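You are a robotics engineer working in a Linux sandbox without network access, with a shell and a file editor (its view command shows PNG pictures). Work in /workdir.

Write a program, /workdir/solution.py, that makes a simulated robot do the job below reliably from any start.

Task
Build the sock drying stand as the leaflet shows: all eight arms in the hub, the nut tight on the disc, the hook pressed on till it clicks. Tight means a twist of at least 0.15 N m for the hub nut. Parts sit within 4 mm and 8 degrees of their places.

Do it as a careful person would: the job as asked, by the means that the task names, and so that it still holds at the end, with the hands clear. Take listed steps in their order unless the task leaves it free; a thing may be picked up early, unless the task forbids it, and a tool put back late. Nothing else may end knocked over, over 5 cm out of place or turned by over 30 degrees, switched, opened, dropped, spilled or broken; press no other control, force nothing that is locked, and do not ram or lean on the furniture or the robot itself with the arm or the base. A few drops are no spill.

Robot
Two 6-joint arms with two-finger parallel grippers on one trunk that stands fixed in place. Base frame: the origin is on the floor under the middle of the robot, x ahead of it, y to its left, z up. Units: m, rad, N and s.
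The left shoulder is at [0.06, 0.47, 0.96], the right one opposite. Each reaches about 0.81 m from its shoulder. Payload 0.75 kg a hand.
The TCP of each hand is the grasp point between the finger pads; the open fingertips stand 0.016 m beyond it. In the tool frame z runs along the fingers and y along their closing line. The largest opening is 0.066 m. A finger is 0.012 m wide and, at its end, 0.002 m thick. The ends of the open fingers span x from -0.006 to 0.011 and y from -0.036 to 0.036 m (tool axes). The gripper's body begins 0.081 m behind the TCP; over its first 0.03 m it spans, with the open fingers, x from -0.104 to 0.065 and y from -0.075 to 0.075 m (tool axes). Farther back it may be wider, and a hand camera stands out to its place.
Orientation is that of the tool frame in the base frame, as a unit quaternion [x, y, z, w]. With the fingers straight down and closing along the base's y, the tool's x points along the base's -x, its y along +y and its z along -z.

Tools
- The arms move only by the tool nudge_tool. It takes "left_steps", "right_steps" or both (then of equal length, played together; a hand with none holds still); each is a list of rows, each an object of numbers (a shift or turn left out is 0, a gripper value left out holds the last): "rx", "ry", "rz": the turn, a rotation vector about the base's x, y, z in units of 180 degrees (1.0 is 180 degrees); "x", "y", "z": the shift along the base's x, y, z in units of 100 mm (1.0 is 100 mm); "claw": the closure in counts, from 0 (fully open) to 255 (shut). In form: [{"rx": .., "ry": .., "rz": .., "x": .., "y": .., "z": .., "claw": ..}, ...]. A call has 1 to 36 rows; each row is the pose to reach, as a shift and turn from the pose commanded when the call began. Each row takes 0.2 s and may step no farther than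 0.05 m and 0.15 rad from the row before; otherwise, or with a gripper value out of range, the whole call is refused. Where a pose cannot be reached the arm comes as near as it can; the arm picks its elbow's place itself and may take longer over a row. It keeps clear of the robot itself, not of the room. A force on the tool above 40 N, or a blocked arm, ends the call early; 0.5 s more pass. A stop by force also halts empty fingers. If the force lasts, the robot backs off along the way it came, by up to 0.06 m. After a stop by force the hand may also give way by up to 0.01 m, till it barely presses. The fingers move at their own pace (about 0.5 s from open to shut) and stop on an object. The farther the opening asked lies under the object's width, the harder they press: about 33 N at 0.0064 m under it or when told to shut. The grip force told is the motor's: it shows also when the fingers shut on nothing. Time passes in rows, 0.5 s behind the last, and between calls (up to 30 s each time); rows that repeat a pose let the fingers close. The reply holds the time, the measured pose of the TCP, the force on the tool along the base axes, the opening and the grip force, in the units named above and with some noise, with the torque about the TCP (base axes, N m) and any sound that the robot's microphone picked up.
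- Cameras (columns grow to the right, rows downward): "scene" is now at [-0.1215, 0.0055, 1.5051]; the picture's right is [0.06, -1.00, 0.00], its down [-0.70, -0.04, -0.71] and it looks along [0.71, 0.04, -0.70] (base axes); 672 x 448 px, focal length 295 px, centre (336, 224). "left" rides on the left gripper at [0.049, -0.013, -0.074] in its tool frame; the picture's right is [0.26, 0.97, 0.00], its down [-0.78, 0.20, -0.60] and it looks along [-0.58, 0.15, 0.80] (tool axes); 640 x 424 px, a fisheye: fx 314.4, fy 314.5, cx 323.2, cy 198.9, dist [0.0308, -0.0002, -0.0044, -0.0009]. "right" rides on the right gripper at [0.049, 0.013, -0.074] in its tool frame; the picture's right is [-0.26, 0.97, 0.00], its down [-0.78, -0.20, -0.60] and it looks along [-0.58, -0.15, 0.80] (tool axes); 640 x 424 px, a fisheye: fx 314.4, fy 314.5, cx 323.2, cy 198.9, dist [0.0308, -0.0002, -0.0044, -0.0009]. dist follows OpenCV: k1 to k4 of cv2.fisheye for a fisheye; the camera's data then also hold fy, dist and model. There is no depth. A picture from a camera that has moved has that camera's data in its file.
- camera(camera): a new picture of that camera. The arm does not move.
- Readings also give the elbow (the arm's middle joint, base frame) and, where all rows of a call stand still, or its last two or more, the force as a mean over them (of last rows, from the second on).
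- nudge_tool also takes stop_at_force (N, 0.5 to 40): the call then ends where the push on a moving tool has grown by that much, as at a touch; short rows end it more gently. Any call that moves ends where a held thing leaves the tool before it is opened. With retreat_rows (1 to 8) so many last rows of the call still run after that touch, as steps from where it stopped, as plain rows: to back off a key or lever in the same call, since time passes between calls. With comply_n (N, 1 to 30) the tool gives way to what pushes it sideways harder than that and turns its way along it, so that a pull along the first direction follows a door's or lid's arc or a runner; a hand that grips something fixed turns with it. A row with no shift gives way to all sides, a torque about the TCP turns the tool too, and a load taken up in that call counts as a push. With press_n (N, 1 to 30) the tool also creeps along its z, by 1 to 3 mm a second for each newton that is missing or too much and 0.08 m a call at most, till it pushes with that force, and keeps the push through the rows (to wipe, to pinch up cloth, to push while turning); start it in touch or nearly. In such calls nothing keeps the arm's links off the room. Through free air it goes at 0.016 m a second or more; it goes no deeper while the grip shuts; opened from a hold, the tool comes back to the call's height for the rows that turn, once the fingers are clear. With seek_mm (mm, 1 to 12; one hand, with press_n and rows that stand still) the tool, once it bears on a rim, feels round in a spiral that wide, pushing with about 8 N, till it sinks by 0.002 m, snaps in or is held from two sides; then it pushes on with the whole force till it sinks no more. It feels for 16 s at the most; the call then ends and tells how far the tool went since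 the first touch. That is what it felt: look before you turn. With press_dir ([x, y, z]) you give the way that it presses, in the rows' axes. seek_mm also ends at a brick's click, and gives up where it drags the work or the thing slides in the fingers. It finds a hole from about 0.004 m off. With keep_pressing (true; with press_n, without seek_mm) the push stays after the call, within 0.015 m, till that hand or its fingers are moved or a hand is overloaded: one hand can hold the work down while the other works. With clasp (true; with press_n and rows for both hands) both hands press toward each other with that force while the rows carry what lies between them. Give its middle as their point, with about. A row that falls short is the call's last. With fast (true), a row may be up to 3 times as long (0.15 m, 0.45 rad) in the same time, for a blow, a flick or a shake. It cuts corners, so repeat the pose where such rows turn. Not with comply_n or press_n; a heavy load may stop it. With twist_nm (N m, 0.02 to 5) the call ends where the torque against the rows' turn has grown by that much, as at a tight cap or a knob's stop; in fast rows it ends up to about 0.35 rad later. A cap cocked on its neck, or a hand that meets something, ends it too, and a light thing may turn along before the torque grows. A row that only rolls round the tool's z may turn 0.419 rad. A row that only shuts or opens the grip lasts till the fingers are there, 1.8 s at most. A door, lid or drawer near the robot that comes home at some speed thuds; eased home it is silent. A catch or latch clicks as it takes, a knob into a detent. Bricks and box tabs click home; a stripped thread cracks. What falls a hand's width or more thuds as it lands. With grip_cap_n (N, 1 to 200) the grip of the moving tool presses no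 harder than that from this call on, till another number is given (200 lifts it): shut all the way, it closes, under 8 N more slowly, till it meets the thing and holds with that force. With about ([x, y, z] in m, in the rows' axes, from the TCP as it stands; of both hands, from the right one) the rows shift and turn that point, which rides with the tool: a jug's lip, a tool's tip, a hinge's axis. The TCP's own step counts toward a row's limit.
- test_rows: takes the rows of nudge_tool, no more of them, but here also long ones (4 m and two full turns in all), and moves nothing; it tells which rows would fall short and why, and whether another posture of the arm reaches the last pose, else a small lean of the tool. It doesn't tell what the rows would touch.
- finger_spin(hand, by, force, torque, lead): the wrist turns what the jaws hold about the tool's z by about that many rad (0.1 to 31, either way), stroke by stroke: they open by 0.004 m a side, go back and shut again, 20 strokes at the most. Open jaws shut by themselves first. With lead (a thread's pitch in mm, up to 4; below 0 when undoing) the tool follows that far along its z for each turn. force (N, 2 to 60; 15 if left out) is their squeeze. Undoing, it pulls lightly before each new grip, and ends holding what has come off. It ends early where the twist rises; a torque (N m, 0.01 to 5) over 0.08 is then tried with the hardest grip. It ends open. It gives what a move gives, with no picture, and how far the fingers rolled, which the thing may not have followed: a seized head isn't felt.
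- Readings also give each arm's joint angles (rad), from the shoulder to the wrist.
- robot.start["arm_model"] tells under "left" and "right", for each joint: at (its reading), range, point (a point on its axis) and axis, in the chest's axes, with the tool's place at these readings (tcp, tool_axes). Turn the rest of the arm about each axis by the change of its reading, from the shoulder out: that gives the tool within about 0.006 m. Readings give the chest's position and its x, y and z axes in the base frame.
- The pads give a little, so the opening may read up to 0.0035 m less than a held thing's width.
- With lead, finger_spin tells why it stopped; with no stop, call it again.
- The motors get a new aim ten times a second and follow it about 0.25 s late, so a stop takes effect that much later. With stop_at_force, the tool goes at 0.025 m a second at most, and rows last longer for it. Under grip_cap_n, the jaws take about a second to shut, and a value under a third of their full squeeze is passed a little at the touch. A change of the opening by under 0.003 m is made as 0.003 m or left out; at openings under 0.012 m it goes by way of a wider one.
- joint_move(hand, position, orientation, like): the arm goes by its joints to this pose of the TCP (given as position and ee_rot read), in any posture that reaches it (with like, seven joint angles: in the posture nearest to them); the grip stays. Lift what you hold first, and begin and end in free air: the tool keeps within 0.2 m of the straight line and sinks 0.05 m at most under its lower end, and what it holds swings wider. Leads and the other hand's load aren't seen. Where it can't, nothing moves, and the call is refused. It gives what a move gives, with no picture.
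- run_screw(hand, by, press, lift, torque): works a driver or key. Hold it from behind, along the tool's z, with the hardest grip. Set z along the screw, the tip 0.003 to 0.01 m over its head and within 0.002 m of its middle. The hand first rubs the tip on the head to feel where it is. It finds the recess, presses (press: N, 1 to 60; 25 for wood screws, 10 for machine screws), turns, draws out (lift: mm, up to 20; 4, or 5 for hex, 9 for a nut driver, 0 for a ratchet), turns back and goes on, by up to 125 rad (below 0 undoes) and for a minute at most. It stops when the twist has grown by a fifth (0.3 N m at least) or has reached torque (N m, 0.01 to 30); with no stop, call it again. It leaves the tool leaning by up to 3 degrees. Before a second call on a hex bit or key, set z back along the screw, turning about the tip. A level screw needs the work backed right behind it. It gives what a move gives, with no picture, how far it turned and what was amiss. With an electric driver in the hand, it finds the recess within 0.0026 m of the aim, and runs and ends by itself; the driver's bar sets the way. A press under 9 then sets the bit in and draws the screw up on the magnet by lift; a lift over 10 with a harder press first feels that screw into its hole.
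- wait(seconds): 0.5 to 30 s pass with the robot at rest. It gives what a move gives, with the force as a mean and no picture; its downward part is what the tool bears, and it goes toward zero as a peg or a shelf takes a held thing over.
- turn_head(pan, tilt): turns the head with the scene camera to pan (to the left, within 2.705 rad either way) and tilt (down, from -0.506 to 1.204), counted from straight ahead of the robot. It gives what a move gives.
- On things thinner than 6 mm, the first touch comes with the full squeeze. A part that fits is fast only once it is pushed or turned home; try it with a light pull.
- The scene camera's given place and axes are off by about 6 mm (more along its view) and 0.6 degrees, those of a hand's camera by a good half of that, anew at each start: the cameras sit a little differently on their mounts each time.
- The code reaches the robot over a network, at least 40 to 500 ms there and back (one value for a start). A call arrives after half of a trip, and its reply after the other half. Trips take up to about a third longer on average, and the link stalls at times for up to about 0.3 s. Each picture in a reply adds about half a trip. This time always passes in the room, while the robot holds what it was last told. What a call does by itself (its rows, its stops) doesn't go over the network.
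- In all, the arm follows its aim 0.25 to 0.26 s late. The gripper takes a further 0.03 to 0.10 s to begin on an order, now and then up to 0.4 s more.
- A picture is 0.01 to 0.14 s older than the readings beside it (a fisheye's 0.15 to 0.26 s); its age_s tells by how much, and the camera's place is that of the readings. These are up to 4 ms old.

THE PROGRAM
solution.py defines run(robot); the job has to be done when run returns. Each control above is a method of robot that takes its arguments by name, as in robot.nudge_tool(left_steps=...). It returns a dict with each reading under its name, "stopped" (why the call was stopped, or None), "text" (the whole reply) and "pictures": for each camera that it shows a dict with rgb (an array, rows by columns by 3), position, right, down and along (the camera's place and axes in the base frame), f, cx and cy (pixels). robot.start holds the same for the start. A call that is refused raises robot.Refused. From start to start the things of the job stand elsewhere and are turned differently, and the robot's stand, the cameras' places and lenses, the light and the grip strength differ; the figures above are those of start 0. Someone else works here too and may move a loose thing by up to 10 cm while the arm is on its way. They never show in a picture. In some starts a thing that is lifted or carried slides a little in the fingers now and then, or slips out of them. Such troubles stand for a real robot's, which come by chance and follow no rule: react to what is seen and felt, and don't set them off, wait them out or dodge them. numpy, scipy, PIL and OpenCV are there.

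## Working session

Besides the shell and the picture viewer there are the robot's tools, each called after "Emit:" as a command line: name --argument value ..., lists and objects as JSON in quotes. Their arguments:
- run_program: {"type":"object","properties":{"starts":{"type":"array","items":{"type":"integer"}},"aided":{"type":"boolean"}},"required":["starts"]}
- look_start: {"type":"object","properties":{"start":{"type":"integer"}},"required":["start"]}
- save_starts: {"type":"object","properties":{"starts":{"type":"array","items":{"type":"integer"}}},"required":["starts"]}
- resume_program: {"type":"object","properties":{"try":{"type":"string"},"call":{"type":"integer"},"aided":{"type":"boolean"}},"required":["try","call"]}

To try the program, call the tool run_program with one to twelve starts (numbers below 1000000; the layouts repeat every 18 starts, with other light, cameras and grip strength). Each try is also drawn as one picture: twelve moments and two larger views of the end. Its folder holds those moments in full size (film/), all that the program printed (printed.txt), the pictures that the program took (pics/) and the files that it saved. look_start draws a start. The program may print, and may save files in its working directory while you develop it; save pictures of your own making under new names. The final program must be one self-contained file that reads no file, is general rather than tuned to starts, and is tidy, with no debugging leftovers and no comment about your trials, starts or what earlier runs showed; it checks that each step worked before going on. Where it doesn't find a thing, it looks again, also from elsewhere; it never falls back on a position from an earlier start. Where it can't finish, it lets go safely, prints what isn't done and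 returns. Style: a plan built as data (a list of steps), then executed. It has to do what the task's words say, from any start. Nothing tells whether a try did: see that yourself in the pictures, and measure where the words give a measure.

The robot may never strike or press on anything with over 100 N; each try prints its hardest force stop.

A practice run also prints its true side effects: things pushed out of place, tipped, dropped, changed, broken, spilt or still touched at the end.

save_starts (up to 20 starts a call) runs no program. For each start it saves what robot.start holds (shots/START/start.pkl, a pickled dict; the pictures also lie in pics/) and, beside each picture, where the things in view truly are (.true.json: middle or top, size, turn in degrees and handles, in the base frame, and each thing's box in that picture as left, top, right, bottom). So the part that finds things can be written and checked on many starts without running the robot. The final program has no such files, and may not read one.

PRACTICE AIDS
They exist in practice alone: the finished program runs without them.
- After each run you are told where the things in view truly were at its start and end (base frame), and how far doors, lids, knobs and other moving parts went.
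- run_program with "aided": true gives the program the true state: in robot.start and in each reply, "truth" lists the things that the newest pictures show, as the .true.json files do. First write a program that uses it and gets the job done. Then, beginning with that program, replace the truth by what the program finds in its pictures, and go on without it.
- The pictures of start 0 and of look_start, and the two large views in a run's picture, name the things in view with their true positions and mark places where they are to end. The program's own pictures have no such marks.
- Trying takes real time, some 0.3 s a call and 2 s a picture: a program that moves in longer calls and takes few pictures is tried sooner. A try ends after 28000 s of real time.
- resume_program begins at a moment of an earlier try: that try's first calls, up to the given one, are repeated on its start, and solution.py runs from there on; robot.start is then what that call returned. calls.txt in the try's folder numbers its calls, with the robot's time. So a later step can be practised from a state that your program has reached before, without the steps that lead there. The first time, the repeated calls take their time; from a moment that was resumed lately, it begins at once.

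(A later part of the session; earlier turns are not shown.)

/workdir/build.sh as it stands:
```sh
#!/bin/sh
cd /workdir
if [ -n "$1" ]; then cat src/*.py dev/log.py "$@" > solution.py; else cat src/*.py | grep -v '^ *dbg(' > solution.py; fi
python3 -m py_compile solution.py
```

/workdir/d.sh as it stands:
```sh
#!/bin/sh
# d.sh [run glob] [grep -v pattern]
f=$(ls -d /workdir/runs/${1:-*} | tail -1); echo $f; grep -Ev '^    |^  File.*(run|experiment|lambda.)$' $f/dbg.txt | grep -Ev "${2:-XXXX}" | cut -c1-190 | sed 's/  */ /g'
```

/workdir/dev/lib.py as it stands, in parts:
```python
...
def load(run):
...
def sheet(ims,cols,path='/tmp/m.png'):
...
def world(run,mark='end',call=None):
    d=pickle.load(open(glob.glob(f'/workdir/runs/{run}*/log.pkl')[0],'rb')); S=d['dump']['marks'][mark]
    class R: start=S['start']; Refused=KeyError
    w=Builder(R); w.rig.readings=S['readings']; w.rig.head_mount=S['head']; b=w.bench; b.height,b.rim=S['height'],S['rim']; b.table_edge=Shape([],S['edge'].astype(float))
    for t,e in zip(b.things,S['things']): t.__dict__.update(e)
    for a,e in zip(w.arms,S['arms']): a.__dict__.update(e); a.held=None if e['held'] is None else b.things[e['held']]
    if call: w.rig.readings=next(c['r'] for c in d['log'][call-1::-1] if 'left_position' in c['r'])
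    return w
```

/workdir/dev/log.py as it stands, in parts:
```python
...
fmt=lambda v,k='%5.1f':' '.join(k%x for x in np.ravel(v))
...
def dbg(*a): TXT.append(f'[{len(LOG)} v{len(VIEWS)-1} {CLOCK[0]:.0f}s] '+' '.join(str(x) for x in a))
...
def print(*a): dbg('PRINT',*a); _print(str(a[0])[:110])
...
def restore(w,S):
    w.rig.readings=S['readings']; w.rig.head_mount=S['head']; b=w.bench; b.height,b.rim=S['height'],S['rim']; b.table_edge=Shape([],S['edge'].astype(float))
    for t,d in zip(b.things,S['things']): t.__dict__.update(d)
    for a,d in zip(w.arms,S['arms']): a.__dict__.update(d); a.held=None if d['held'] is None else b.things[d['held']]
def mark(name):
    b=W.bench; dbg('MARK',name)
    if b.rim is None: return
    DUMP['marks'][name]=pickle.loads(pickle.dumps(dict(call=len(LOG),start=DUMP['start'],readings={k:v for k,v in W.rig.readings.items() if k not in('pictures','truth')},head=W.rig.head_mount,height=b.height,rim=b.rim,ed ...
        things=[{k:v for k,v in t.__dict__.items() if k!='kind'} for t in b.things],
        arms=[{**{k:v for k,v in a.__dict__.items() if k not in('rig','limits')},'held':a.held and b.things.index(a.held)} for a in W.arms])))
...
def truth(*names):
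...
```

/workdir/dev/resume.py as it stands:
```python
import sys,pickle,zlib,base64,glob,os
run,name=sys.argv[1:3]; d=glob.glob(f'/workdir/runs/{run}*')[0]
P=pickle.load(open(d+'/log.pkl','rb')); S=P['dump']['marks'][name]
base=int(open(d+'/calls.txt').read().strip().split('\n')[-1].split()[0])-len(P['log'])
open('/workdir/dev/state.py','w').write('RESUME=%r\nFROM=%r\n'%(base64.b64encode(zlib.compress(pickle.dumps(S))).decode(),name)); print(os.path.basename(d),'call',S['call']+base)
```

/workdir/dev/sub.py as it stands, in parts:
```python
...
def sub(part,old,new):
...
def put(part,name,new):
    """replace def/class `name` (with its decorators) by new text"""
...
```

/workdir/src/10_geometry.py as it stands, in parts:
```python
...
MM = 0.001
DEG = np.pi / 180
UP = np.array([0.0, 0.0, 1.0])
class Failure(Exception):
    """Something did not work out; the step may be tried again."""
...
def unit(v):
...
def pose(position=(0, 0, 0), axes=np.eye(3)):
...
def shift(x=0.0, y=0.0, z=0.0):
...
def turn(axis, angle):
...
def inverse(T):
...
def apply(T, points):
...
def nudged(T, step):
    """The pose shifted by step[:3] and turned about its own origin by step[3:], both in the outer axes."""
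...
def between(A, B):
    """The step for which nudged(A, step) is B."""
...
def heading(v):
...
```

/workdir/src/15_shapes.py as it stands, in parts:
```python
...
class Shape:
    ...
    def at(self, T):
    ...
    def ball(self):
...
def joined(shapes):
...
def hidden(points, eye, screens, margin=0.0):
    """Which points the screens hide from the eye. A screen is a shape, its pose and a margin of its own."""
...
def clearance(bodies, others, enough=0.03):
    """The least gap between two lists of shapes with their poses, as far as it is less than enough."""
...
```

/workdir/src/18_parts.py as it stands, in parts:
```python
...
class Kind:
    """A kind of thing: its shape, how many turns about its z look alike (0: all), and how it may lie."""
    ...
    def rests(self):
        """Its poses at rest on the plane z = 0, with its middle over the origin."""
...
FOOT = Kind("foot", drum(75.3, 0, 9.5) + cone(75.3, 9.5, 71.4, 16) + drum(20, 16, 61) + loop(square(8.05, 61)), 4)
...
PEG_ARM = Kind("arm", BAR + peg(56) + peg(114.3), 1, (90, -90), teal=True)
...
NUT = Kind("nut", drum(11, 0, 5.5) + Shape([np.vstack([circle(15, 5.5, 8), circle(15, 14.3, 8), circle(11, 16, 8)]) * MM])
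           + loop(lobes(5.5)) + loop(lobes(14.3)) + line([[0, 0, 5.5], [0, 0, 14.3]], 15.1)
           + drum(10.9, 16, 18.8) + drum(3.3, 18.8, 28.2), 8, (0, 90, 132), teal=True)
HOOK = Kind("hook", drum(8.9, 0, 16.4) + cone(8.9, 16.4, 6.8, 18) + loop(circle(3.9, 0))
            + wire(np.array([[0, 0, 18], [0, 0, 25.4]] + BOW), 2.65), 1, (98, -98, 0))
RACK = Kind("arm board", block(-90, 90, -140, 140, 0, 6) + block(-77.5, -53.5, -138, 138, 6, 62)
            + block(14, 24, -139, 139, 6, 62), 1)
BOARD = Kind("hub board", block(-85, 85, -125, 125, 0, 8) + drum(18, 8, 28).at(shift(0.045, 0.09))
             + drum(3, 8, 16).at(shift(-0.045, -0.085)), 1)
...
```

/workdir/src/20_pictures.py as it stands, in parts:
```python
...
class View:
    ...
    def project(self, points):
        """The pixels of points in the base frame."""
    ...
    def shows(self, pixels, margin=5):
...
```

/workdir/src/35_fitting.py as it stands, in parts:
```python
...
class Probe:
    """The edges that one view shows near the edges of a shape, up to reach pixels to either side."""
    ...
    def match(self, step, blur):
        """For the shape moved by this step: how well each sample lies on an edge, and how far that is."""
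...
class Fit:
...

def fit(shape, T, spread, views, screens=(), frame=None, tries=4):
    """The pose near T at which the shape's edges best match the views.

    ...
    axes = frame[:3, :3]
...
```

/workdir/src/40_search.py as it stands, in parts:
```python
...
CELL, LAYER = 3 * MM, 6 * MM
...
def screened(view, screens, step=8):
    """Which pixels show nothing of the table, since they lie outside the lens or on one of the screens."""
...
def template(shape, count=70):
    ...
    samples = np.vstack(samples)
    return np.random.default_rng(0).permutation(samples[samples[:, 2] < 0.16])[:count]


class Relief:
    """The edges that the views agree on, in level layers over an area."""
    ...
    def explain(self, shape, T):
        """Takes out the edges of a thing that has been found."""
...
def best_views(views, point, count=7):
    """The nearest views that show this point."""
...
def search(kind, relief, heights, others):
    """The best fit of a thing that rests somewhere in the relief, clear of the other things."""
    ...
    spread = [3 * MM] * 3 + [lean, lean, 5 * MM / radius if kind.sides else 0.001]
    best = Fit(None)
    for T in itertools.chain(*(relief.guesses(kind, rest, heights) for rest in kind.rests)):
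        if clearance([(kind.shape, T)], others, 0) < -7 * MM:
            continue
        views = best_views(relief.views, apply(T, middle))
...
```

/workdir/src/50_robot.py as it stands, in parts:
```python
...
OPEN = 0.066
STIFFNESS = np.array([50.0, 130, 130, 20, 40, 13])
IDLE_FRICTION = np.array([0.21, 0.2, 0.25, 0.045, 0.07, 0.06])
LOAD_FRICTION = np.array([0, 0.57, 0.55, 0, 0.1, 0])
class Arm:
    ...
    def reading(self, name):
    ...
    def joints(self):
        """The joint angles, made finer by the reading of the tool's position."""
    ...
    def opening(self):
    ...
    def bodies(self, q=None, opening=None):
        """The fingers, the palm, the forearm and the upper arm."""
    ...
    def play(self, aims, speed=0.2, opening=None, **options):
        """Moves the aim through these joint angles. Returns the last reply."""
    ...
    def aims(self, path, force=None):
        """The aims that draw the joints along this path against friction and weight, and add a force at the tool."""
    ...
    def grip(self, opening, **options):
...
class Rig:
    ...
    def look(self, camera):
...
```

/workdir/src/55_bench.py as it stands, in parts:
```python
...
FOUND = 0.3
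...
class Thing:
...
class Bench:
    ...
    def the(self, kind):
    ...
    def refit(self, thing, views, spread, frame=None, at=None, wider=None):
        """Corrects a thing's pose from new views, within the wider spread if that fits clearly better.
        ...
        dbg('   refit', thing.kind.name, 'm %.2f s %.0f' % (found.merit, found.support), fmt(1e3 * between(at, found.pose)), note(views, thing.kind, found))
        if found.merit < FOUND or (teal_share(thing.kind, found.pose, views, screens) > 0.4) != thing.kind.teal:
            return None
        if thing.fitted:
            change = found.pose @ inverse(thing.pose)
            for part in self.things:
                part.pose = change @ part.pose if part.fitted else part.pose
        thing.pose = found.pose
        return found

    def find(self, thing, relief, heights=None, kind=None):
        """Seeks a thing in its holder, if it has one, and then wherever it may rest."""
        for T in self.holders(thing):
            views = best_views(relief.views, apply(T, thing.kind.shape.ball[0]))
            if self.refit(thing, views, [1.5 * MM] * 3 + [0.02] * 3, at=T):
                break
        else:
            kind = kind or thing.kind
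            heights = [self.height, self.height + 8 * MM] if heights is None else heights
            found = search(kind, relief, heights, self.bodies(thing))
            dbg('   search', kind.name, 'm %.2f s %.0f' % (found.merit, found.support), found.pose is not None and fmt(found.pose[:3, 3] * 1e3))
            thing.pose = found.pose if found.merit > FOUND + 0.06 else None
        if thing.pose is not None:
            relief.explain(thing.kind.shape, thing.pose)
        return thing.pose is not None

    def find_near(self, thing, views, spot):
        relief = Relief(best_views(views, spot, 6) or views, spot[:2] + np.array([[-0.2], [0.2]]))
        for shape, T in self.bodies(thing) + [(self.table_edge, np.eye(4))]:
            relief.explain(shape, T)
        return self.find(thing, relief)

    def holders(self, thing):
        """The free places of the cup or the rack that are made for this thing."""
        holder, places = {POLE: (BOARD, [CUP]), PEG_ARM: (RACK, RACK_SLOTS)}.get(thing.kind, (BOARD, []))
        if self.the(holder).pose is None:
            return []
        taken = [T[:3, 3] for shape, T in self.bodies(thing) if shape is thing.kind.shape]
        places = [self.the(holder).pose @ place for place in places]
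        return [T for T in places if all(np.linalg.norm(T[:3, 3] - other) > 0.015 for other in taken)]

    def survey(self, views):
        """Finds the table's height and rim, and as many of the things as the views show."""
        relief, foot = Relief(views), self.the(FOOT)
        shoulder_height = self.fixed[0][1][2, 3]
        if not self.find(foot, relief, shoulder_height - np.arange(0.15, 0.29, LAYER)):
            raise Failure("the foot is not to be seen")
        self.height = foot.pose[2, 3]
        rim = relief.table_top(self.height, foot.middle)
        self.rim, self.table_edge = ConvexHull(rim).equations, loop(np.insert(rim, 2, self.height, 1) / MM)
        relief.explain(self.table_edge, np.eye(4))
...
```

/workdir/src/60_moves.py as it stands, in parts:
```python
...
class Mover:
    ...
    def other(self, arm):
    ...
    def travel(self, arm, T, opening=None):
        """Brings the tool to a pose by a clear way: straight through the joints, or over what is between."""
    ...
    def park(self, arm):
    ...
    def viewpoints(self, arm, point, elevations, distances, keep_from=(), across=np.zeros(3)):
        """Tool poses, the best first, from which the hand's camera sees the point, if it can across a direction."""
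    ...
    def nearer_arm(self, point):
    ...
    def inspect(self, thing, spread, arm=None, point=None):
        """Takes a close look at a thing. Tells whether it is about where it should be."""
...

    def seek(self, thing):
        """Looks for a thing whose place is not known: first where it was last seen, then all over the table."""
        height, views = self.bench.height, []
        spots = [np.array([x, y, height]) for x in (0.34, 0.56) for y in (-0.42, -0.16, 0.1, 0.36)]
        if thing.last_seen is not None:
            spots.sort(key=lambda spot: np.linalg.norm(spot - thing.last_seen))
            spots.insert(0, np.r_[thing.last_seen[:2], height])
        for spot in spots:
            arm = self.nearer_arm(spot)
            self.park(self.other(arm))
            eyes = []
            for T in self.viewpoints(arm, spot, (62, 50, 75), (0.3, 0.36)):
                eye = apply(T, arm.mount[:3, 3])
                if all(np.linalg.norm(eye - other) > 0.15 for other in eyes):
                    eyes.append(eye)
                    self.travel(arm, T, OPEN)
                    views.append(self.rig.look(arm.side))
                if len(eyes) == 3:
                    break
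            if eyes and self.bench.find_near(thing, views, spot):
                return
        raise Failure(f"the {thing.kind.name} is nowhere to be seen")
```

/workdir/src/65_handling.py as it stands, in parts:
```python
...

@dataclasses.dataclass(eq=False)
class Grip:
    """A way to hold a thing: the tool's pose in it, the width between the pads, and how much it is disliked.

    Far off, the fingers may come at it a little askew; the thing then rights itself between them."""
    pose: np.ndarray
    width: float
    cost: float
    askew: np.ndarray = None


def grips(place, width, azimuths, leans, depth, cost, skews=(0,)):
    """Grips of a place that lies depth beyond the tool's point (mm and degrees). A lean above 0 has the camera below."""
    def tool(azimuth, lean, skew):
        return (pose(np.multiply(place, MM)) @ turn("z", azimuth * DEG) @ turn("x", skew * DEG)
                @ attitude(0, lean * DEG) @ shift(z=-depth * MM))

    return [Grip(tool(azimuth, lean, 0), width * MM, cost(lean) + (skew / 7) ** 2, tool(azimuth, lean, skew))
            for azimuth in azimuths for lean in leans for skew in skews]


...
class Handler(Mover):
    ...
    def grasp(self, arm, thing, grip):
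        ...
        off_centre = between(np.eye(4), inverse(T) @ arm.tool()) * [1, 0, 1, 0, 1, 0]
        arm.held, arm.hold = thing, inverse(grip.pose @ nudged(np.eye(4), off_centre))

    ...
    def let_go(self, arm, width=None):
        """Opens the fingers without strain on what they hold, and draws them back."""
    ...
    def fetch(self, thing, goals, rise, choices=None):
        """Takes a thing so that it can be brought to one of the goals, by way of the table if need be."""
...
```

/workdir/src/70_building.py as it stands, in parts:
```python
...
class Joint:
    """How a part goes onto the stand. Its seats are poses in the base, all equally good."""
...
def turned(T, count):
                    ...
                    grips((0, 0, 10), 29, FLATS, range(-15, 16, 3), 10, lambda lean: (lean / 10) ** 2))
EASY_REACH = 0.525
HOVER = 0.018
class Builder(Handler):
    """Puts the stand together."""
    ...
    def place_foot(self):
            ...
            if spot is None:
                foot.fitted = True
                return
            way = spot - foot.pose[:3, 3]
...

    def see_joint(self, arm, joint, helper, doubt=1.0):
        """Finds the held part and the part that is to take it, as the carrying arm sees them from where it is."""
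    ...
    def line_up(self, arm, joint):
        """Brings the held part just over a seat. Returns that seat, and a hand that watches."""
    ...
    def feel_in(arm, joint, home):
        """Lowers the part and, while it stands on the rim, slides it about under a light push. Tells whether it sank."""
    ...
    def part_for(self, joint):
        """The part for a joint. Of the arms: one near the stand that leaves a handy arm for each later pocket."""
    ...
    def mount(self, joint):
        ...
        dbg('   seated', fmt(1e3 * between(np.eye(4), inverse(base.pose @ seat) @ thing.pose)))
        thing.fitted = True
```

```bash
cd /workdir && ./d.sh '*' 'settled'
```

```text
/workdir/runs/023_start6
[2 v-1 745s] EXP big 1.0 -0.7 1.3 q6 -0.112 lag 9 -0.18 0.0291
[3 v-1 747s] EXP big 0.3 -2.7 3.9 q6 1.459 lag 9 -0.21 0.0296
[5 v-1 751s] EXP back 0.1 -1.0 1.8 q6 -1.669 lag -4 0.12 0.0406
[6 v-1 752s] MARK near
[7 v-1 753s] EXP 0.2 -1.1 1.9 q6 -1.613 lag 10 -0.14 0.0299
[8 v-1 754s] EXP 0.1 -1.0 1.9 q6 -1.549 lag 16 -0.22 0.0299
[9 v-1 755s] EXP 0.0 -1.0 2.0 q6 -1.474 lag 11 -0.18 0.0299
[10 v-1 756s] EXP -0.0 -1.2 2.0 q6 -1.404 lag 11 -0.20 0.0299
[11 v-1 756s] EXP -0.1 -1.1 2.0 q6 -1.337 lag 14 -0.19 0.0299
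[12 v-1 757s] EXP -1.0 -1.6 2.1 q6 -1.262 lag 9 -0.18 0.0296
[13 v-1 758s] EXP -0.8 -1.3 2.2 q6 -1.194 lag 11 -0.20 0.0296
[14 v-1 759s] EXP -0.8 -1.3 2.2 q6 -1.128 lag 15 -0.21 0.0296
[15 v-1 760s] EXP -0.8 -1.3 2.2 q6 -1.055 lag 12 -0.19 0.0296
[16 v-1 761s] EXP -0.3 -1.1 2.0 q6 -0.985 lag 12 -0.20 0.0294
[17 v-1 762s] EXP -0.1 -1.1 2.1 q6 -0.922 lag 19 -0.28 0.0294
[18 v-1 762s] EXP -0.1 -1.2 2.1 q6 -0.844 lag 11 -0.27 0.0294
[19 v-1 763s] EXP -0.6 -1.5 2.3 q6 -0.777 lag 14 -0.23 0.0294
[20 v-1 764s] EXP -0.9 -1.3 2.6 q6 -0.707 lag 14 -0.27 0.0294
[21 v-1 765s] EXP -0.3 -0.9 2.7 q6 -0.641 lag 18 -0.30 0.0291
[22 v-1 766s] EXP -0.7 -1.1 2.9 q6 -0.566 lag 13 -0.31 0.0291
[23 v-1 767s] EXP -0.2 -0.9 2.9 q6 -0.501 lag 18 -0.34 0.0291
[24 v-1 768s] EXP -0.1 -1.0 2.8 q6 -0.428 lag 15 -0.32 0.0291
[25 v-1 768s] EXP -0.3 -1.7 2.8 q6 -0.360 lag 17 -0.28 0.0291
[26 v-1 769s] EXP -1.1 -1.9 2.7 q6 -0.292 lag 19 -0.39 0.0291
[27 v-1 770s] EXP -0.8 -1.8 2.8 q6 -0.222 lag 19 -0.41 0.0291
[28 v-1 771s] EXP -0.3 -1.5 2.9 q6 -0.152 lag 19 -0.46 0.0291
[29 v-1 772s] EXP -0.3 -1.6 2.9 q6 -0.083 lag 20 -0.47 0.0291
[30 v-1 773s] EXP -0.6 -1.8 2.8 q6 -0.016 lag 23 -0.51 0.0291
[31 v-1 774s] EXP -0.7 -2.1 2.9 q6 0.054 lag 23 -0.59 0.0291
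[32 v-1 774s] EXP -0.3 -2.0 2.9 q6 0.125 lag 22 -0.60 0.0291
[33 v-1 775s] EXP -0.9 -2.5 3.1 q6 0.191 lag 26 -0.63 0.0291
[34 v-1 776s] EXP -1.1 -2.7 3.2 q6 0.268 lag 19 -0.51 0.0294
[35 v-1 777s] EXP -0.8 -2.8 3.4 q6 0.336 lag 21 -0.40 0.0294
[36 v-1 778s] EXP 0.5 -2.1 3.5 q6 0.410 lag 17 -0.52 0.0294
[37 v-1 779s] EXP -0.1 -2.2 3.5 q6 0.469 lag 28 -0.61 0.0294
[38 v-1 780s] EXP -0.1 -2.0 3.5 q6 0.546 lag 21 -0.54 0.0296
[39 v-1 780s] EXP -0.1 -1.8 3.1 q6 0.610 lag 27 -0.55 0.0299
[40 v-1 781s] EXP -0.1 -1.9 3.1 q6 0.685 lag 22 -0.56 0.0302
[41 v-1 782s] EXP -0.7 -2.4 3.3 q6 0.762 lag 15 -0.24 0.0296
[42 v-1 783s] EXP -0.7 -2.4 3.3 q6 0.832 lag 15 -0.35 0.0291
[43 v0 783s] TRUTH sock stand hub [0.384, -0.01, 0.915] -138.0 2 [0.865, 0.964]
[43 v0 783s] TRUTH locking disc [0.384, -0.01, 0.947] -101.0 2 [0.941, 0.953]
[43 v0 783s] TRUTH hub nut [0.383, -0.01, 0.966] 133.0 2 [0.951, 0.981]
[47 v1 787s] TRUTH sock stand hub [0.389, -0.009, 0.914] -135.0 0 [0.865, 0.963]
[47 v1 787s] TRUTH locking disc [0.389, -0.009, 0.946] -98.0 0 [0.941, 0.951]
[47 v1 787s] TRUTH hub nut [0.389, -0.009, 0.966] 136.0 0 [0.951, 0.98]
[47 v1 787s] travel right [0, 1] 0.76 0.30 1.30 0.41 1.18 0.61 room 30 30
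[49 v2 789s] refit nut m 0.24 s 32 7.3 0.2 1.1 -0.1 0.5 -159.2 
[49 v2 789s] MARK nut
[49 v2 789s] MARK end
[49 v2 789s] cpu 0.932034974 wall 130.42783045768738
```

```bash
cd /workdir
cat > /tmp/ed.py <<'E'
exec(open('/workdir/dev/sub.py').read())
sub('50_','20, 40, 13])','20, 40, 25])'); sub('50_','0.07, 0.06])','0.09, 0.11])')
sub('40_','samples[samples[:, 2] < 0.16]','samples[samples[:, 2] < 0.21]')
sub('70_','''    def see_joint(self''','''    def seek_stand(self):
        """Looks for what has been built so far, as a whole."""
        foot = self.bench.the(FOOT)
        parts = {thing: inverse(foot.pose) @ thing.pose for thing in self.bench.things if thing.fitted}
        stand = Thing(Kind("stand", joined(thing.kind.shape.at(T) for thing, T in parts.items()), 1), foot.pose)
        everything = self.bench.things
        self.bench.things = [stand] + [thing for thing in everything if thing not in parts]
        try:
            self.seek(stand)
        finally:
            self.bench.things = everything
        for thing, T in parts.items():
            thing.pose = stand.pose @ T

    def see_joint(self''')
put('60_','seek','''
    def seek(self, thing):
        """Looks for a thing that is not where it was: first round that place, then all over the table."""
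        height, views = self.bench.height, []
        spots = [np.array([x, y, height]) for x in (0.34, 0.56) for y in (-0.42, -0.16, 0.1, 0.36)]
        last_seen = thing.last_seen if thing.pose is None else thing.middle
        if last_seen is not None:
            spots.sort(key=lambda spot: np.linalg.norm(spot - last_seen))
            spots.insert(0, np.r_[last_seen[:2], height])
        for spot in spots:
            arm = self.nearer_arm(spot)
            self.park(self.other(arm))
            eyes, aimed = [], spot + (0 if thing.pose is None else 2 * (last_seen[2] - height)) * UP
            for T in self.viewpoints(arm, aimed, (62, 50, 75), (0.3, 0.36, 0.24)):
                eye = apply(T, arm.mount[:3, 3])
                if all(np.linalg.norm(eye - other) > 0.15 for other in eyes):
                    eyes.append(eye)
                    self.travel(arm, T, OPEN)
                    views.append(self.rig.look(arm.side))
                if len(eyes) == 3:
                    break
            if eyes and self.bench.find_near(thing, views, spot):
                return
        raise Failure(f"the {thing.kind.name} is nowhere to be seen")
''')
sub('55_','''            thing.pose = found.pose if found.merit > FOUND + 0.06 else None
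        if thing.pose is not None:
            relief.explain(thing.kind.shape, thing.pose)
        return thing.pose is not None
''','''            if found.merit < FOUND + 0.06:
                return False
            thing.pose = found.pose
        relief.explain(thing.kind.shape, thing.pose)
        return True
''')
sub('70_','''EASY_REACH = 0.525''','''HOOK_ON_NUT = Joint(HOOK, NUT, turned(shift(z=0.0188), 24), (0, 0, 0), 0.0094, 30, (10, 20, 0))
EASY_REACH = 0.525''')
E
python3 /tmp/ed.py
cat > dev/e11.py <<'E'
def experiment(robot):
    w=Builder(robot); w.seek_stand(); joint=HOOK_ON_NUT; thing,base=w.part_for(joint),w.bench.the(NUT)
    w.inspect(base,[2*MM,2*MM,MM,0.005,0.005,0.3])
    arm=w.fetch(thing,[base.pose@s for s in joint.seats],joint.depth+HOVER,joint.grips)
    seat,helper=w.line_up(arm,joint); mark('lined')
    home=base.pose@seat@inverse(arm.hold); tip=pose(apply(arm.hold,joint.tip))
    def see(tag):
        dbg('EXP',tag,fmt(1e3*between(home@tip,arm.tool()@tip)),arm.reading('ft_force'),arm.opening())
    w.feel_in(arm,joint,home); w.rig.look(helper.side); truth('hook'); mark('on')
    q=arm.joints()
    for f in range(3,31,3):
        r=arm.play(arm.aims([q],-f*UP)); see(f)
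        if 'click' in r['text']: break
    w.rig.look(helper.side); truth('hook'); w.let_go(arm); w.rig.look(helper.side); truth('hook','nut')
E
python3 dev/resume.py 023 nut; ./build.sh dev/state.py dev/e11.py
```

```text
023_start6 call 508
```

Emit:
resume_program --try "023_start6" --call 508 --aided true

```text
start 6: the program ran to its end; ended at 936 s after 62 calls; force stops 0; side effects: none; picture: runs/024_start6/film.png
truly, at the start (base frame, m): sock stand foot middle [0.571, -0.045, 0.768], turned -135.0 degrees; square pole middle [0.638, -0.423, 0.821], turned -77.0 degrees; sock stand hub middle [0.615, -0.351, 0.794], turned -104.0 degrees; peg arm middle [0.417, 0.183, 0.782], turned -80.0 degrees; peg arm middle [0.452, 0.189, 0.782], turned -80.0 degrees; peg arm middle [0.488, 0.195, 0.782], turned -80.0 degrees; peg arm middle [0.523, 0.202, 0.782], turned -80.0 degrees; peg arm middle [0.559, 0.208, 0.782], turned -80.0 degrees; peg arm middle [0.594, 0.214, 0.782], turned -80.0 degrees; peg arm middle [0.63, 0.22, 0.782], turned -80.0 degrees; peg arm middle [0.665, 0.227, 0.782], turned -80.0 degrees; locking disc middle [0.468, -0.353, 0.751], turned 155.0 degrees; hub nut middle [0.369, -0.394, 0.752], turned -21.0 degrees; sock stand hook middle [0.54, -0.337, 0.752], turned 108.0 degrees
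truly, at the end (base frame, m): sock stand foot middle [0.389, -0.009, 0.768], turned -135.0 degrees; square pole middle [0.389, -0.009, 0.829], turned -45.0 degrees; sock stand hub middle [0.389, -0.009, 0.914], turned -135.0 degrees; peg arm middle [0.414, 0.184, 0.782], turned -80.0 degrees; peg arm middle [0.449, 0.046, 0.909], turned 42.0 degrees; peg arm middle [0.334, 0.051, 0.909], turned 132.0 degrees; peg arm middle [0.392, 0.072, 0.909], turned 87.0 degrees; peg arm middle [0.328, -0.064, 0.91], turned -138.0 degrees; peg arm middle [0.444, -0.069, 0.91], turned -48.0 degrees; peg arm middle [0.627, 0.222, 0.782], turned -80.0 degrees; peg arm middle [0.662, 0.228, 0.782], turned -80.0 degrees; locking disc middle [0.389, -0.009, 0.946], turned -98.0 degrees; hub nut middle [0.389, -0.009, 0.966], turned 136.0 degrees; sock stand hook middle [0.539, -0.337, 0.752], turned 107.0 degrees; hub board middle [0.539, -0.399, 0.752], turned -77.0 degrees
k
    raise Failure(f"the {thing.kind.name} is nowhere to be seen")
<run_path>.Failure: the stand is nowhere to be seen
```

```bash
cd /workdir && ./d.sh '*' 'settled'
```

```text
/workdir/runs/024_start6
[0 v-1 0s] travel right [0, 1] 0.59 0.07 1.25 0.58 1.42 1.37 room 30 30
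[2 v0 791s] travel right [0, 1] 1.21 0.26 0.85 -0.30 1.62 2.13 room 30 30
[4 v1 794s] travel right [0, 1] 0.49 0.51 0.85 0.79 1.67 2.56 room 30 30
[6 v2 797s] search stand m 0.21 s 202 396.2 -0.1 719.9
[6 v2 797s] travel right [0, 1] -0.52 -0.37 1.81 0.00 1.70 0.00 room 30 30
[7 v2 803s] travel left [0, 1] -0.36 0.02 1.34 -0.70 1.67 -0.97 room 30 30
[9 v3 806s] travel left [0, 1] -1.08 -0.20 1.46 0.13 1.40 -1.80 room 30 30
[11 v4 808s] travel left [0, 1] -0.39 0.45 0.98 -0.78 1.87 -2.25 room 30 30
[13 v5 812s] search stand m 0.09 s 225 367.8 31.3 731.7
[13 v5 812s] travel left [0, 1] 0.51 -0.38 1.83 0.01 1.70 -0.02 room 30 30
[14 v5 819s] travel right [0, 1] 0.42 -0.20 1.43 0.47 1.69 0.48 room 30 30
[16 v6 822s] travel right [0, 1] 1.26 -0.16 1.38 -0.41 1.61 2.44 room 30 30
[18 v7 826s] travel right [0, 1] 0.28 0.16 1.05 0.63 1.88 2.40 room 30 30
[20 v8 829s] search stand m 0.08 s 161 260.9 -124.0 734.5
[20 v8 829s] travel right [0, 1] -0.52 -0.37 1.81 0.00 1.70 0.00 room 30 30
[21 v8 838s] travel left [0, 1] -0.41 0.17 1.14 -0.41 1.26 -1.68 room 30 30
[23 v9 841s] travel left [0, 1] -0.98 0.29 1.00 0.50 1.38 -2.18 room 30 30
[25 v10 844s] travel left [0, 1] -0.03 0.49 0.74 -0.94 1.67 -1.87 room 30 30
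[27 v11 847s] search stand m 0.15 s 252 395.4 161.5 729.3
[27 v11 847s] travel left [0, 1] 0.51 -0.38 1.83 0.01 1.70 -0.02 room 30 30
[28 v11 855s] travel right [0, 1] 0.26 0.10 1.21 0.49 1.33 1.55 room 30 30
[30 v12 859s] travel right [0, 1] 0.90 0.11 1.23 -0.47 1.30 2.14 room 30 30
[32 v13 861s] travel right [0, 1] 0.12 0.51 0.86 0.76 1.56 2.66 room 30 30
[34 v14 865s] search stand m 0.11 s 197 411.8 -33.0 732.2
[34 v14 865s] travel right [0, 1] -0.52 -0.37 1.81 0.00 1.70 0.00 room 30 30
[35 v14 875s] travel left [0, 1] 0.08 -0.67 1.80 -0.38 1.67 -0.76 room 30 30
[37 v15 877s] travel left [0, 1] 0.43 -0.41 1.70 -0.60 1.79 -2.41 room 30 30
[39 v16 881s] travel left [0, 1] -0.80 -0.16 1.31 0.28 1.96 -1.73 room 30 30
[41 v17 885s] search stand m 0.18 s 97 351.9 548.7 733.4
[41 v17 885s] travel left [0, 1] 0.51 -0.38 1.83 0.01 1.70 -0.02 room 30 30
[42 v17 892s] travel right [0, 1] -0.27 -0.74 1.81 0.37 1.70 0.84 room 30 30
[44 v18 894s] travel right [0, 1] -0.71 -0.47 1.71 0.62 1.83 2.43 room 30 30
[46 v19 898s] travel right [0, 1] 0.63 -0.17 1.30 -0.28 2.00 1.81 room 30 30
[48 v20 902s] search stand m 0.08 s 38 525.7 -447.3 720.1
[48 v20 902s] travel right [0, 1] -0.52 -0.37 1.81 0.00 1.70 0.00 room 30 30
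[49 v20 909s] travel left [0, 1] 0.03 0.04 1.19 -0.37 1.57 -0.77 room 30 30
[51 v21 911s] travel left [0, 1] 0.45 0.27 1.23 -0.94 1.68 -1.51 room 30 30
[53 v22 915s] travel left [0, 1] -0.58 0.27 0.87 0.45 1.73 -2.48 room 30 30
[55 v23 918s] search stand m 0.10 s 191 450.1 247.6 722.7
[55 v23 918s] travel left [0, 1] 0.51 -0.38 1.83 0.01 1.70 -0.02 room 30 30
[56 v23 926s] travel right [0, 1] -0.21 0.06 1.14 0.43 1.65 0.63 room 30 30
[58 v24 929s] travel right [0, 1] 0.44 0.16 1.00 -0.40 1.66 2.38 room 30 30
[60 v25 932s] travel right [0, 1] -0.58 0.41 1.00 0.97 1.84 1.53 room 30 30
[62 v26 936s] search stand m 0.13 s 97 398.3 -343.2 712.6
[62 v26 936s] Traceback (most recent call last):
 File "solution.py", line 1703, in seek_stand
 File "solution.py", line 1382, in seek
<run_path>.Failure: the stand is nowhere to be seen

[62 v26 936s] MARK end
[62 v26 936s] cpu 39.626157071 wall 158.37787985801697
```

```bash
cd /workdir && cat > /tmp/a.py <<'E'
exec(open('/workdir/dev/lib.py').read())
L,V,D=load('024*'); w=world('023','nut'); b=w.bench; foot=b.the(FOOT)
parts={t:inverse(foot.pose)@t.pose for t in b.things if t.fitted}; old=foot.pose
print(fmt(old[:3,3]*1e3),heading(old[:3,0])/DEG, old[:3,2], b.height)
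b.things=[t for t in b.things if t is foot or t not in parts]
for vs in (V[:3],V[3:6]):
    t=time.time(); print(b.find_near(foot,vs,old[:3,3]),time.time()-t)
    shape=joined(t.kind.shape.at(T) for t,T in parts.items())
    def rate(T): return sum(p.weight@p.match(np.zeros(6),2)[0] for p in (Probe(shape,T,v,(),6,3) for v in vs) if p.count)
    r=[rate(pose(foot.pose[:3,3])@turn('z',heading(old[:3,0])+a*DEG)) for a in range(-60,61,2)]; print(fmt(r,'%.0f'),2*np.argmax(r)-60,time.time()-t)
sheet([v.rgb for v in V[:2]],2)
E
python3 /tmp/a.py
```

```text
378.8 -13.6 735.9 62.69578557831598 [ 0.0018 -0.0001  1.    ] 0.7352017179481577
   search foot m 0.36 s 127 387.6 -12.8 736.2
True 0.6282460689544678
146 144 135 128 124 125 121 116 114 111 113 120 125 131 139 150 167 186 200 237 302 247 208 196 182 158 140 130 120 113 109 103 100 100 100 102 109 112 116 122 126 138 166 148 137 136 131 123 118 114 115 113 110 106 106 111 110 111 118 127 139 -20 1.686530351638794
   search foot m 0.44 s 132 386.5 -15.8 736.5
True 0.6443276405334473
87 79 71 65 65 61 59 59 61 63 67 68 69 72 84 98 107 128 145 177 194 157 137 122 108 97 90 82 74 71 67 67 64 64 61 61 66 70 76 88 100 112 139 126 104 95 88 77 70 66 60 57 55 56 58 58 60 60 64 69 77 -20 1.5332727432250977
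```

View /tmp/m.png

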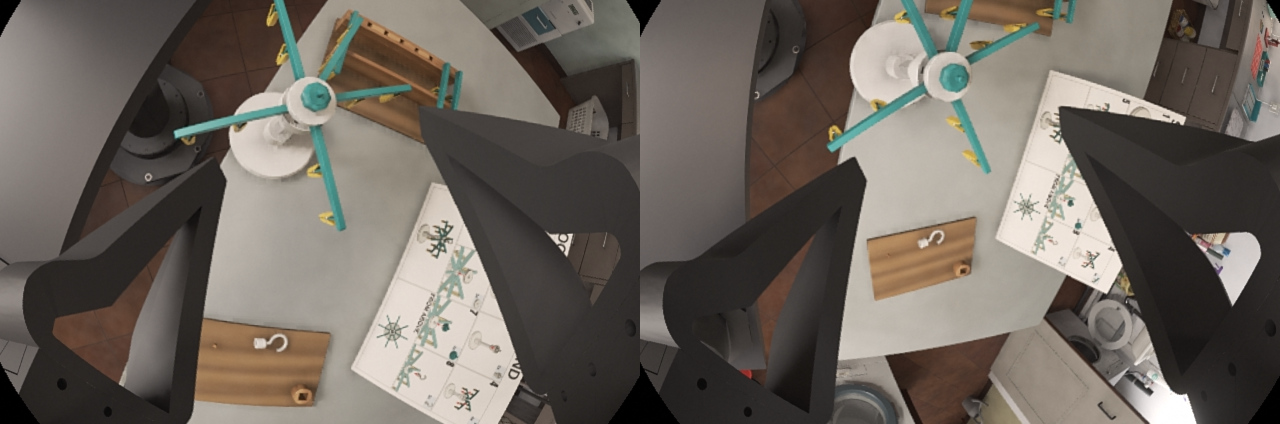

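```bash
cd /workdir && cat > /tmp/ed.py <<'E'
exec(open('/workdir/dev/sub.py').read())
sub('40_','samples[samples[:, 2] < 0.21]','samples[samples[:, 2] < 0.16]')
put('70_','seek_stand','')
sub('35_','''def fit(shape, T, spread''','''def ranked(shape, poses, views, screens=()):
    """The poses, those first at which the views show the most edges near the shape's."""
    def rating(T):
        probes = [Probe(shape, T, view, screens, 6, stride=3) for view in views]
        return sum(probe.weight @ (probe.match(np.zeros(6), 2)[0] - 0.15) for probe in probes if probe.count)

    return sorted(poses, key=rating, reverse=True)


def fit(shape, T, spread''')
put('40_','teal_share','''
def is_teal(rgb):
    red, green, blue = np.moveaxis(rgb, -1, 0).astype(float)
    return (green > 1.25 * red + 5) & (blue > 1.1 * red)


def teal_share(kind, T, views, screens):
    """How much of the thing's first solid looks teal."""
    hull = kind.shape.hulls[0]
    mixes = np.random.default_rng(0).dirichlet(np.full(len(hull), 3 / len(hull)), 40)
    points, marks = apply(T, mixes @ hull), [np.zeros(1)]
    for view in views:
        pixels = view.project(points)
        seen = view.shows(pixels) & ~hidden(points, view.pose[:3, 3], view.screens + list(screens))
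        marks.append(is_teal(view.rgb[tuple(np.rint(pixels[seen]).astype(int).T[::-1])]))
    return np.concatenate(marks).mean()


def fallen_arm_guesses(relief, height, others):
    """Likely poses of an arm that lies anyhow: along the longest teal streak that the other things do not explain."""
    steps = [np.arange(0, extent, 4 * MM) for extent in (*relief.size * CELL, 0.23)]
    points = np.stack(np.meshgrid(*steps), -1).reshape(-1, 3) + [*relief.origin, height + 3 * MM]
    known = [(shape, T, 0) for shape, T in others if shape in (PEG_ARM.shape, NUT.shape)]
    votes = np.zeros(len(points))
    for view in relief.views:
        marks = np.where(is_teal(view.rgb), 1, -0.7) * ~screened(view, view.screens) * ~screened(view, known, 2)
        pixels = view.project(points)
        seen = view.shows(pixels)
        votes[seen] += marks[tuple(np.rint(pixels[seen]).astype(int).T[::-1])]
    points = points[votes > max(1.5, 0.6 * votes.max())]
    if len(points) < 25:
        return []
    streaks = [points[(np.linalg.norm(np.cross(points - a, unit(b - a)), axis=1) < 8 * MM)
                      & (np.linalg.norm(points - (a + b) / 2, axis=1) < 0.08 * (np.linalg.norm(b - a) > 0.02))]
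               for a, b in np.random.default_rng(0).choice(points, (300, 2))]
    streak = max(streaks + [points[:3]], key=len)
    middle = streak.mean(0)
    axes = np.linalg.svd(streak - middle, full_matrices=False)[2].T
    poses = [pose(middle, axes * np.linalg.det(axes)) @ turn("z", end) @ turn("x", roll * DEG) @ shift(-along * MM, 0, -7 * MM)
             for end in (0, np.pi) for roll in range(0, 360, 15) for along in range(36, 85, 8)]
    poses = [T for T in poses if apply(T, PEG_ARM.shape.corners)[:, 2].min() > height - 0.01]
    return ranked(PEG_ARM.shape, poses, best_views(relief.views, middle, 4), [(*body, 0) for body in others])[:8]
''')
sub('40_','''    best = Fit(None)
    for T in itertools.chain(*(relief.guesses(kind, rest, heights) for rest in kind.rests)):
        if clearance([(kind.shape, T)], others, 0) < -7 * MM:
''','''    best, guesses = Fit(None), itertools.chain(*(relief.guesses(kind, rest, heights) for rest in kind.rests))
    if kind is PEG_ARM:
        spread, guesses = [4 * MM] * 3 + [0.1] * 3, fallen_arm_guesses(relief, heights[0], others)
    for T in guesses:
        if clearance([(kind.shape, T)], others, 0) < -7 * MM:
''')
put('55_','Thing','''
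@dataclasses.dataclass(eq=False)
class Thing:
    """A thing and its pose, if that is known. Its holder is the foot, the rack or the board that it is stuck in."""
    kind: Kind
    pose: np.ndarray = None
    last_seen: np.ndarray = None
    holder: Kind = None

    @property
    def middle(self):
        return apply(self.pose, self.kind.shape.ball[0])

    @property
    def fitted(self):
        return self.holder is FOOT

    def lose(self):
        self.last_seen, self.pose, self.holder = self.middle, None, None
''')
sub('55_','''        if thing.fitted:
            change = found.pose @ inverse(thing.pose)
            for part in self.things:
                part.pose = change @ part.pose if part.fitted else part.pose
        thing.pose = found.pose
        return found
''','''        self.move(thing, found.pose)
        return found

    def move(self, thing, T):
        """Notes a thing's new pose, and that of all that goes with it."""
        holder = FOOT if thing.fitted else thing.kind
        for part in self.things:
            if part.holder is holder and part is not thing:
                part.pose = T @ inverse(thing.pose) @ part.pose
        thing.pose = T
''')
put('55_','find','''
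    def find(self, thing, relief, heights=None, kind=None):
        """Seeks a thing in its holder, if it has one, and then wherever it may rest."""
        if thing.fitted:
            return self.find_stand(relief)
        for holder, T in self.holders(thing):
            views = best_views(relief.views, apply(T, thing.kind.shape.ball[0]))
            if self.refit(thing, views, [1.5 * MM] * 3 + [0.02] * 3, at=T):
                thing.holder = holder
                break
        else:
            kind = kind or thing.kind
            heights = [self.height, self.height + 8 * MM] if heights is None else heights
            found = search(kind, relief, heights, self.bodies(*self.group(thing)))
            dbg('   search', kind.name, 'm %.2f s %.0f' % (found.merit, found.support), found.pose is not None and fmt(found.pose[:3, 3] * 1e3))
            if found.merit < FOUND + 0.06:
                return False
            self.move(thing, found.pose)
        relief.explain(thing.kind.shape, thing.pose)
        return True

    def find_stand(self, relief):
        """Seeks what has been built so far: the foot first, and then how the whole is turned."""
        foot, best = self.the(FOOT), Fit(None)
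        whole = joined(part.kind.shape.at(inverse(foot.pose) @ part.pose) for part in self.group(foot))
        screens = [(*body, 0) for body in self.bodies(*self.group(foot))]
        spread, yaw = [3 * MM, 3 * MM, MM, 0.004, 0.004, 0.03], heading(foot.pose[:3, 0])
        for T in relief.guesses(FOOT, FOOT.rests[0], [self.height], each=1):
            views = best_views(relief.views, T[:3, 3], 4)
            place = pose(fit(FOOT.shape, T, spread, views, screens).pose[:3, 3])
            T = ranked(whole, [place @ turn("z", yaw + angle * DEG) for angle in range(-44, 45, 2)], views, screens)[0]
            best = max(best, fit(whole, T, spread, views, screens, T), key=lambda found: found.merit)
        dbg('   stand', 'm %.2f s %.0f' % (best.merit, best.support), best.pose is not None and fmt(between(foot.pose, best.pose) * 1e3))
        if best.merit > FOUND - 0.05:
            self.move(foot, best.pose)
        return best.merit > FOUND - 0.05

    def group(self, thing):
        """The thing and all that goes with it."""
        return [part for part in self.things if part is thing or part.holder is (FOOT if thing.fitted else thing.kind)]
''')
put('55_','move','''
    def move(self, thing, T):
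        for part in self.group(thing):
            if part is not thing:
                part.pose = T @ inverse(thing.pose) @ part.pose
        thing.pose = T
''')
put('55_','find_near','''
    def find_near(self, thing, views, spot):
        relief = Relief(best_views(views, spot, 6) or views, spot[:2] + np.array([[-0.2], [0.2]]) * (1 + (thing.kind is RACK) / 2))
        for shape, T in self.bodies(*self.group(thing)) + [(self.table_edge, np.eye(4))]:
            relief.explain(shape, T)
        return self.find(thing, relief)
''')
sub('55_','return [T for T in places if all(','return [(holder, T) for T in places if all(')
sub('70_','''                foot.fitted = True
''','''                foot.holder = FOOT
''')
sub('70_','thing.fitted = True','thing.holder = FOOT')
sub('65_','''        arm.held, arm.hold = thing, inverse(grip.pose @ nudged(np.eye(4), off_centre))''','''        arm.held, arm.hold, thing.holder = thing, inverse(grip.pose @ nudged(np.eye(4), off_centre)), None''')
for f in ('dev/log.py','dev/lib.py'):
    s=open(f).read()
    s=s.replace("t.__dict__.update(d)","t.__dict__.update(d); t.holder={'foot':FOOT,'arm board':RACK,'hub board':BOARD}.get(d['holder']) if 'holder' in d else FOOT if d['fitted'] or t.kind is FOOT else RACK if t.kind is PEG_ARM else None")
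    s=s.replace("t.__dict__.update(e)","t.__dict__.update(e); t.holder={'foot':FOOT,'arm board':RACK,'hub board':BOARD}.get(e['holder']) if 'holder' in e else FOOT if e['fitted'] or t.kind is FOOT else RACK if t.kind is PEG_ARM else None")
    s=s.replace("things=[{k:v for k,v in t.__dict__.items() if k!='kind'} for t in b.things]","things=[{k:v.name if isinstance(v,Kind) else v for k,v in t.__dict__.items() if k!='kind'} for t in b.things]")
    open(f,'w').write(s)
E
python3 /tmp/ed.py; sed -i 's/w.seek_stand();/w.seek(w.bench.the(HUB));/' dev/e11.py; sed -i 's/spot + (0 if thing.pose is None else 2 \* (last_seen\[2\] - height)) \* UP/spot + 0.06 * thing.fitted * UP/' src/60_moves.py; ./build.sh dev/state.py dev/e11.py
```

```text
(no output)
```

Emit:
resume_program --try "023_start6" --call 508 --aided true

```text
start 6: the program ran to its end; ended at 846 s after 39 calls; force stops 1, the hardest at 42 N; side effects: sa nut is still touched; sa hook is still touched; picture: runs/025_start6/film.png
truly, at the start (base frame, m): sock stand foot middle [0.571, -0.045, 0.768], turned -135.0 degrees; square pole middle [0.638, -0.423, 0.821], turned -77.0 degrees; sock stand hub middle [0.615, -0.351, 0.794], turned -104.0 degrees; peg arm middle [0.417, 0.183, 0.782], turned -80.0 degrees; peg arm middle [0.452, 0.189, 0.782], turned -80.0 degrees; peg arm middle [0.488, 0.195, 0.782], turned -80.0 degrees; peg arm middle [0.523, 0.202, 0.782], turned -80.0 degrees; peg arm middle [0.559, 0.208, 0.782], turned -80.0 degrees; peg arm middle [0.594, 0.214, 0.782], turned -80.0 degrees; peg arm middle [0.63, 0.22, 0.782], turned -80.0 degrees; peg arm middle [0.665, 0.227, 0.782], turned -80.0 degrees; locking disc middle [0.468, -0.353, 0.751], turned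 155.0 degrees; hub nut middle [0.369, -0.394, 0.752], turned -21.0 degrees; sock stand hook middle [0.54, -0.337, 0.752], turned 108.0 degrees
truly, at the end (base frame, m): sock stand foot middle [0.389, -0.009, 0.768], turned -135.0 degrees; square pole middle [0.389, -0.009, 0.829], turned -46.0 degrees; sock stand hub middle [0.389, -0.009, 0.914], turned -136.0 degrees; peg arm middle [0.414, 0.184, 0.782], turned -80.0 degrees; peg arm middle [0.449, 0.045, 0.909], turned 41.0 degrees; peg arm middle [0.334, 0.051, 0.909], turned 132.0 degrees; peg arm middle [0.393, 0.072, 0.909], turned 87.0 degrees; peg arm middle [0.328, -0.064, 0.91], turned -139.0 degrees; peg arm middle [0.444, -0.069, 0.91], turned -48.0 degrees; peg arm middle [0.627, 0.222, 0.782], turned -80.0 degrees; peg arm middle [0.662, 0.228, 0.782], turned -80.0 degrees; locking disc middle [0.389, -0.009, 0.946], turned -98.0 degrees; hub nut middle [0.389, -0.009, 0.966], turned 136.0 degrees; sock stand hook middle [0.389, -0.009, 1.003], turned 97.0 degrees; arm board middle [0.539, 0.202, 0.769], turned -80.0 degrees
on the tool passed its limit at 42 N (the readings are from after the stop); the commanded pose is now the measured one
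```

```bash
cd /workdir && ./d.sh '*' 'settled' | tail -50
```

```text
/workdir/runs/025_start6
[0 v-1 0s] travel right [0, 1] 0.49 0.51 1.26 0.72 1.43 0.60 room 30 30
[2 v0 791s] travel right [0, 9, 1] 1.03 0.26 1.44 -0.04 1.18 0.51 room 30 30
[4 v1 794s] travel right [0, 1] 1.42 0.53 0.99 -0.46 1.58 1.65 room 30 30
[6 v2 797s] stand m 0.38 s 925 9.7 0.4 -0.1 0.6 -0.6 -326.7
[6 v2 797s] travel right [0, 1] 1.08 0.25 1.38 -0.31 1.07 2.16 room 30 30
[8 v3 804s] refit nut m 0.39 s 49 -0.7 -0.0 -0.1 -0.2 0.1 48.6 
[8 v3 804s] fetch hook (0.8868813929422663, 1, 27, [0, 11])
[8 v3 804s] grasp hook right lean 80 x up -0.98 skew 0 cost 0.2
[8 v3 804s] travel right [0, 2, 9, 1] 0.27 0.89 1.04 -0.02 1.53 -0.03 room 30 20
[10 v4 809s] refit hook m 0.57 s 73 0.1 -0.2 -0.1 -0.2 3.8 -9.6 
[15 v4 815s] shut 0.0169 33.1 -1.6 -0.4 -1.8 4.4 3.7 -4.4
[16 v4 816s] travel right [0, 3, 10, 1] 1.29 0.49 1.62 -1.63 1.15 2.08 room 14 16
[17 v4 824s] travel left [0, 1] -0.49 0.53 1.57 -1.49 1.27 0.94 room 30 27
[20 v6 829s] refit hook m 0.41 s 52 0.6 0.1 -0.9 1.8 -8.2 -0.3 
[20 v6 829s] refit nut m 0.53 s 88 -1.0 -0.1 -0.3 1.8 4.2 9.0 
[24 v8 831s] refit hook m 0.42 s 57 -0.0 0.0 -0.0 1.8 4.0 -3.4 
[24 v8 831s] refit nut m 0.50 s 86 0.1 0.1 -0.6 -0.0 0.3 1.0 
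[28 v8 835s] MARK lined
[29 v8 836s] feel 0.3 1.1 -0.7 6.9 -1.4 1.5 [1.5 0.9 3.1]
[30 v8 837s] feel 1.1 -0.5 -3.0 5.0 -2.5 -17.0 [-1.5 -8.6 1.6]
[31 v8 838s] feel -0.5 0.1 -7.4 -4.3 6.6 25.2 [ 1.9 9.2 -2.4]
[32 v9 838s] TRUTH sock stand hook [0.388, -0.008, 1.003] 98.0 1 [0.972, 1.035]
[32 v9 838s] MARK on
[33 v9 839s] EXP 3 -0.4 -0.7 1.1 -4.3 2.2 20.4 [1.3 5. 1.7] 0.0169
[34 v9 840s] EXP 6 0.2 0.2 0.8 0.6 1.8 15.0 [-0.9 -5.5 11.3] 0.0169
[35 v9 841s] EXP 9 -1.1 -0.8 0.8 4.3 13.2 18.6 [ 2.8 5.3 11.7] 0.0169
[36 v9 842s] EXP 12 -0.7 0.1 0.7 5.7 13.8 14.9 [-0.6 -4.6 21.8] 0.0169
[37 v9 844s] EXP 15 -0.6 0.0 0.5 5.3 14.0 14.7 [ 2.4 3.9 29.4] 0.0169
[38 v9 845s] EXP 18 -0.4 0.0 0.4 5.5 15.0 15.3 [ 3.9 4.3 35.9] 0.0169
[39 v9 846s] TEXT ['stopped in row 3 (right hand): the force on the tool passed its limit at 42 N (the readings are from after the stop); the commanded pose is now the measured one']
[39 v9 846s] Traceback (most recent call last):
 File "solution.py", line 1915, in _played
 File "solution.py", line 988, in play
<run_path>.Stopped: stopped in row 3 (right hand): the force on the tool passed its limit at 42 N (the readings are from after the stop); the commanded pose is now the measured one

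[39 v9 846s] MARK end
[39 v9 846s] cpu 7.495325251 wall 98.39194464683533
```

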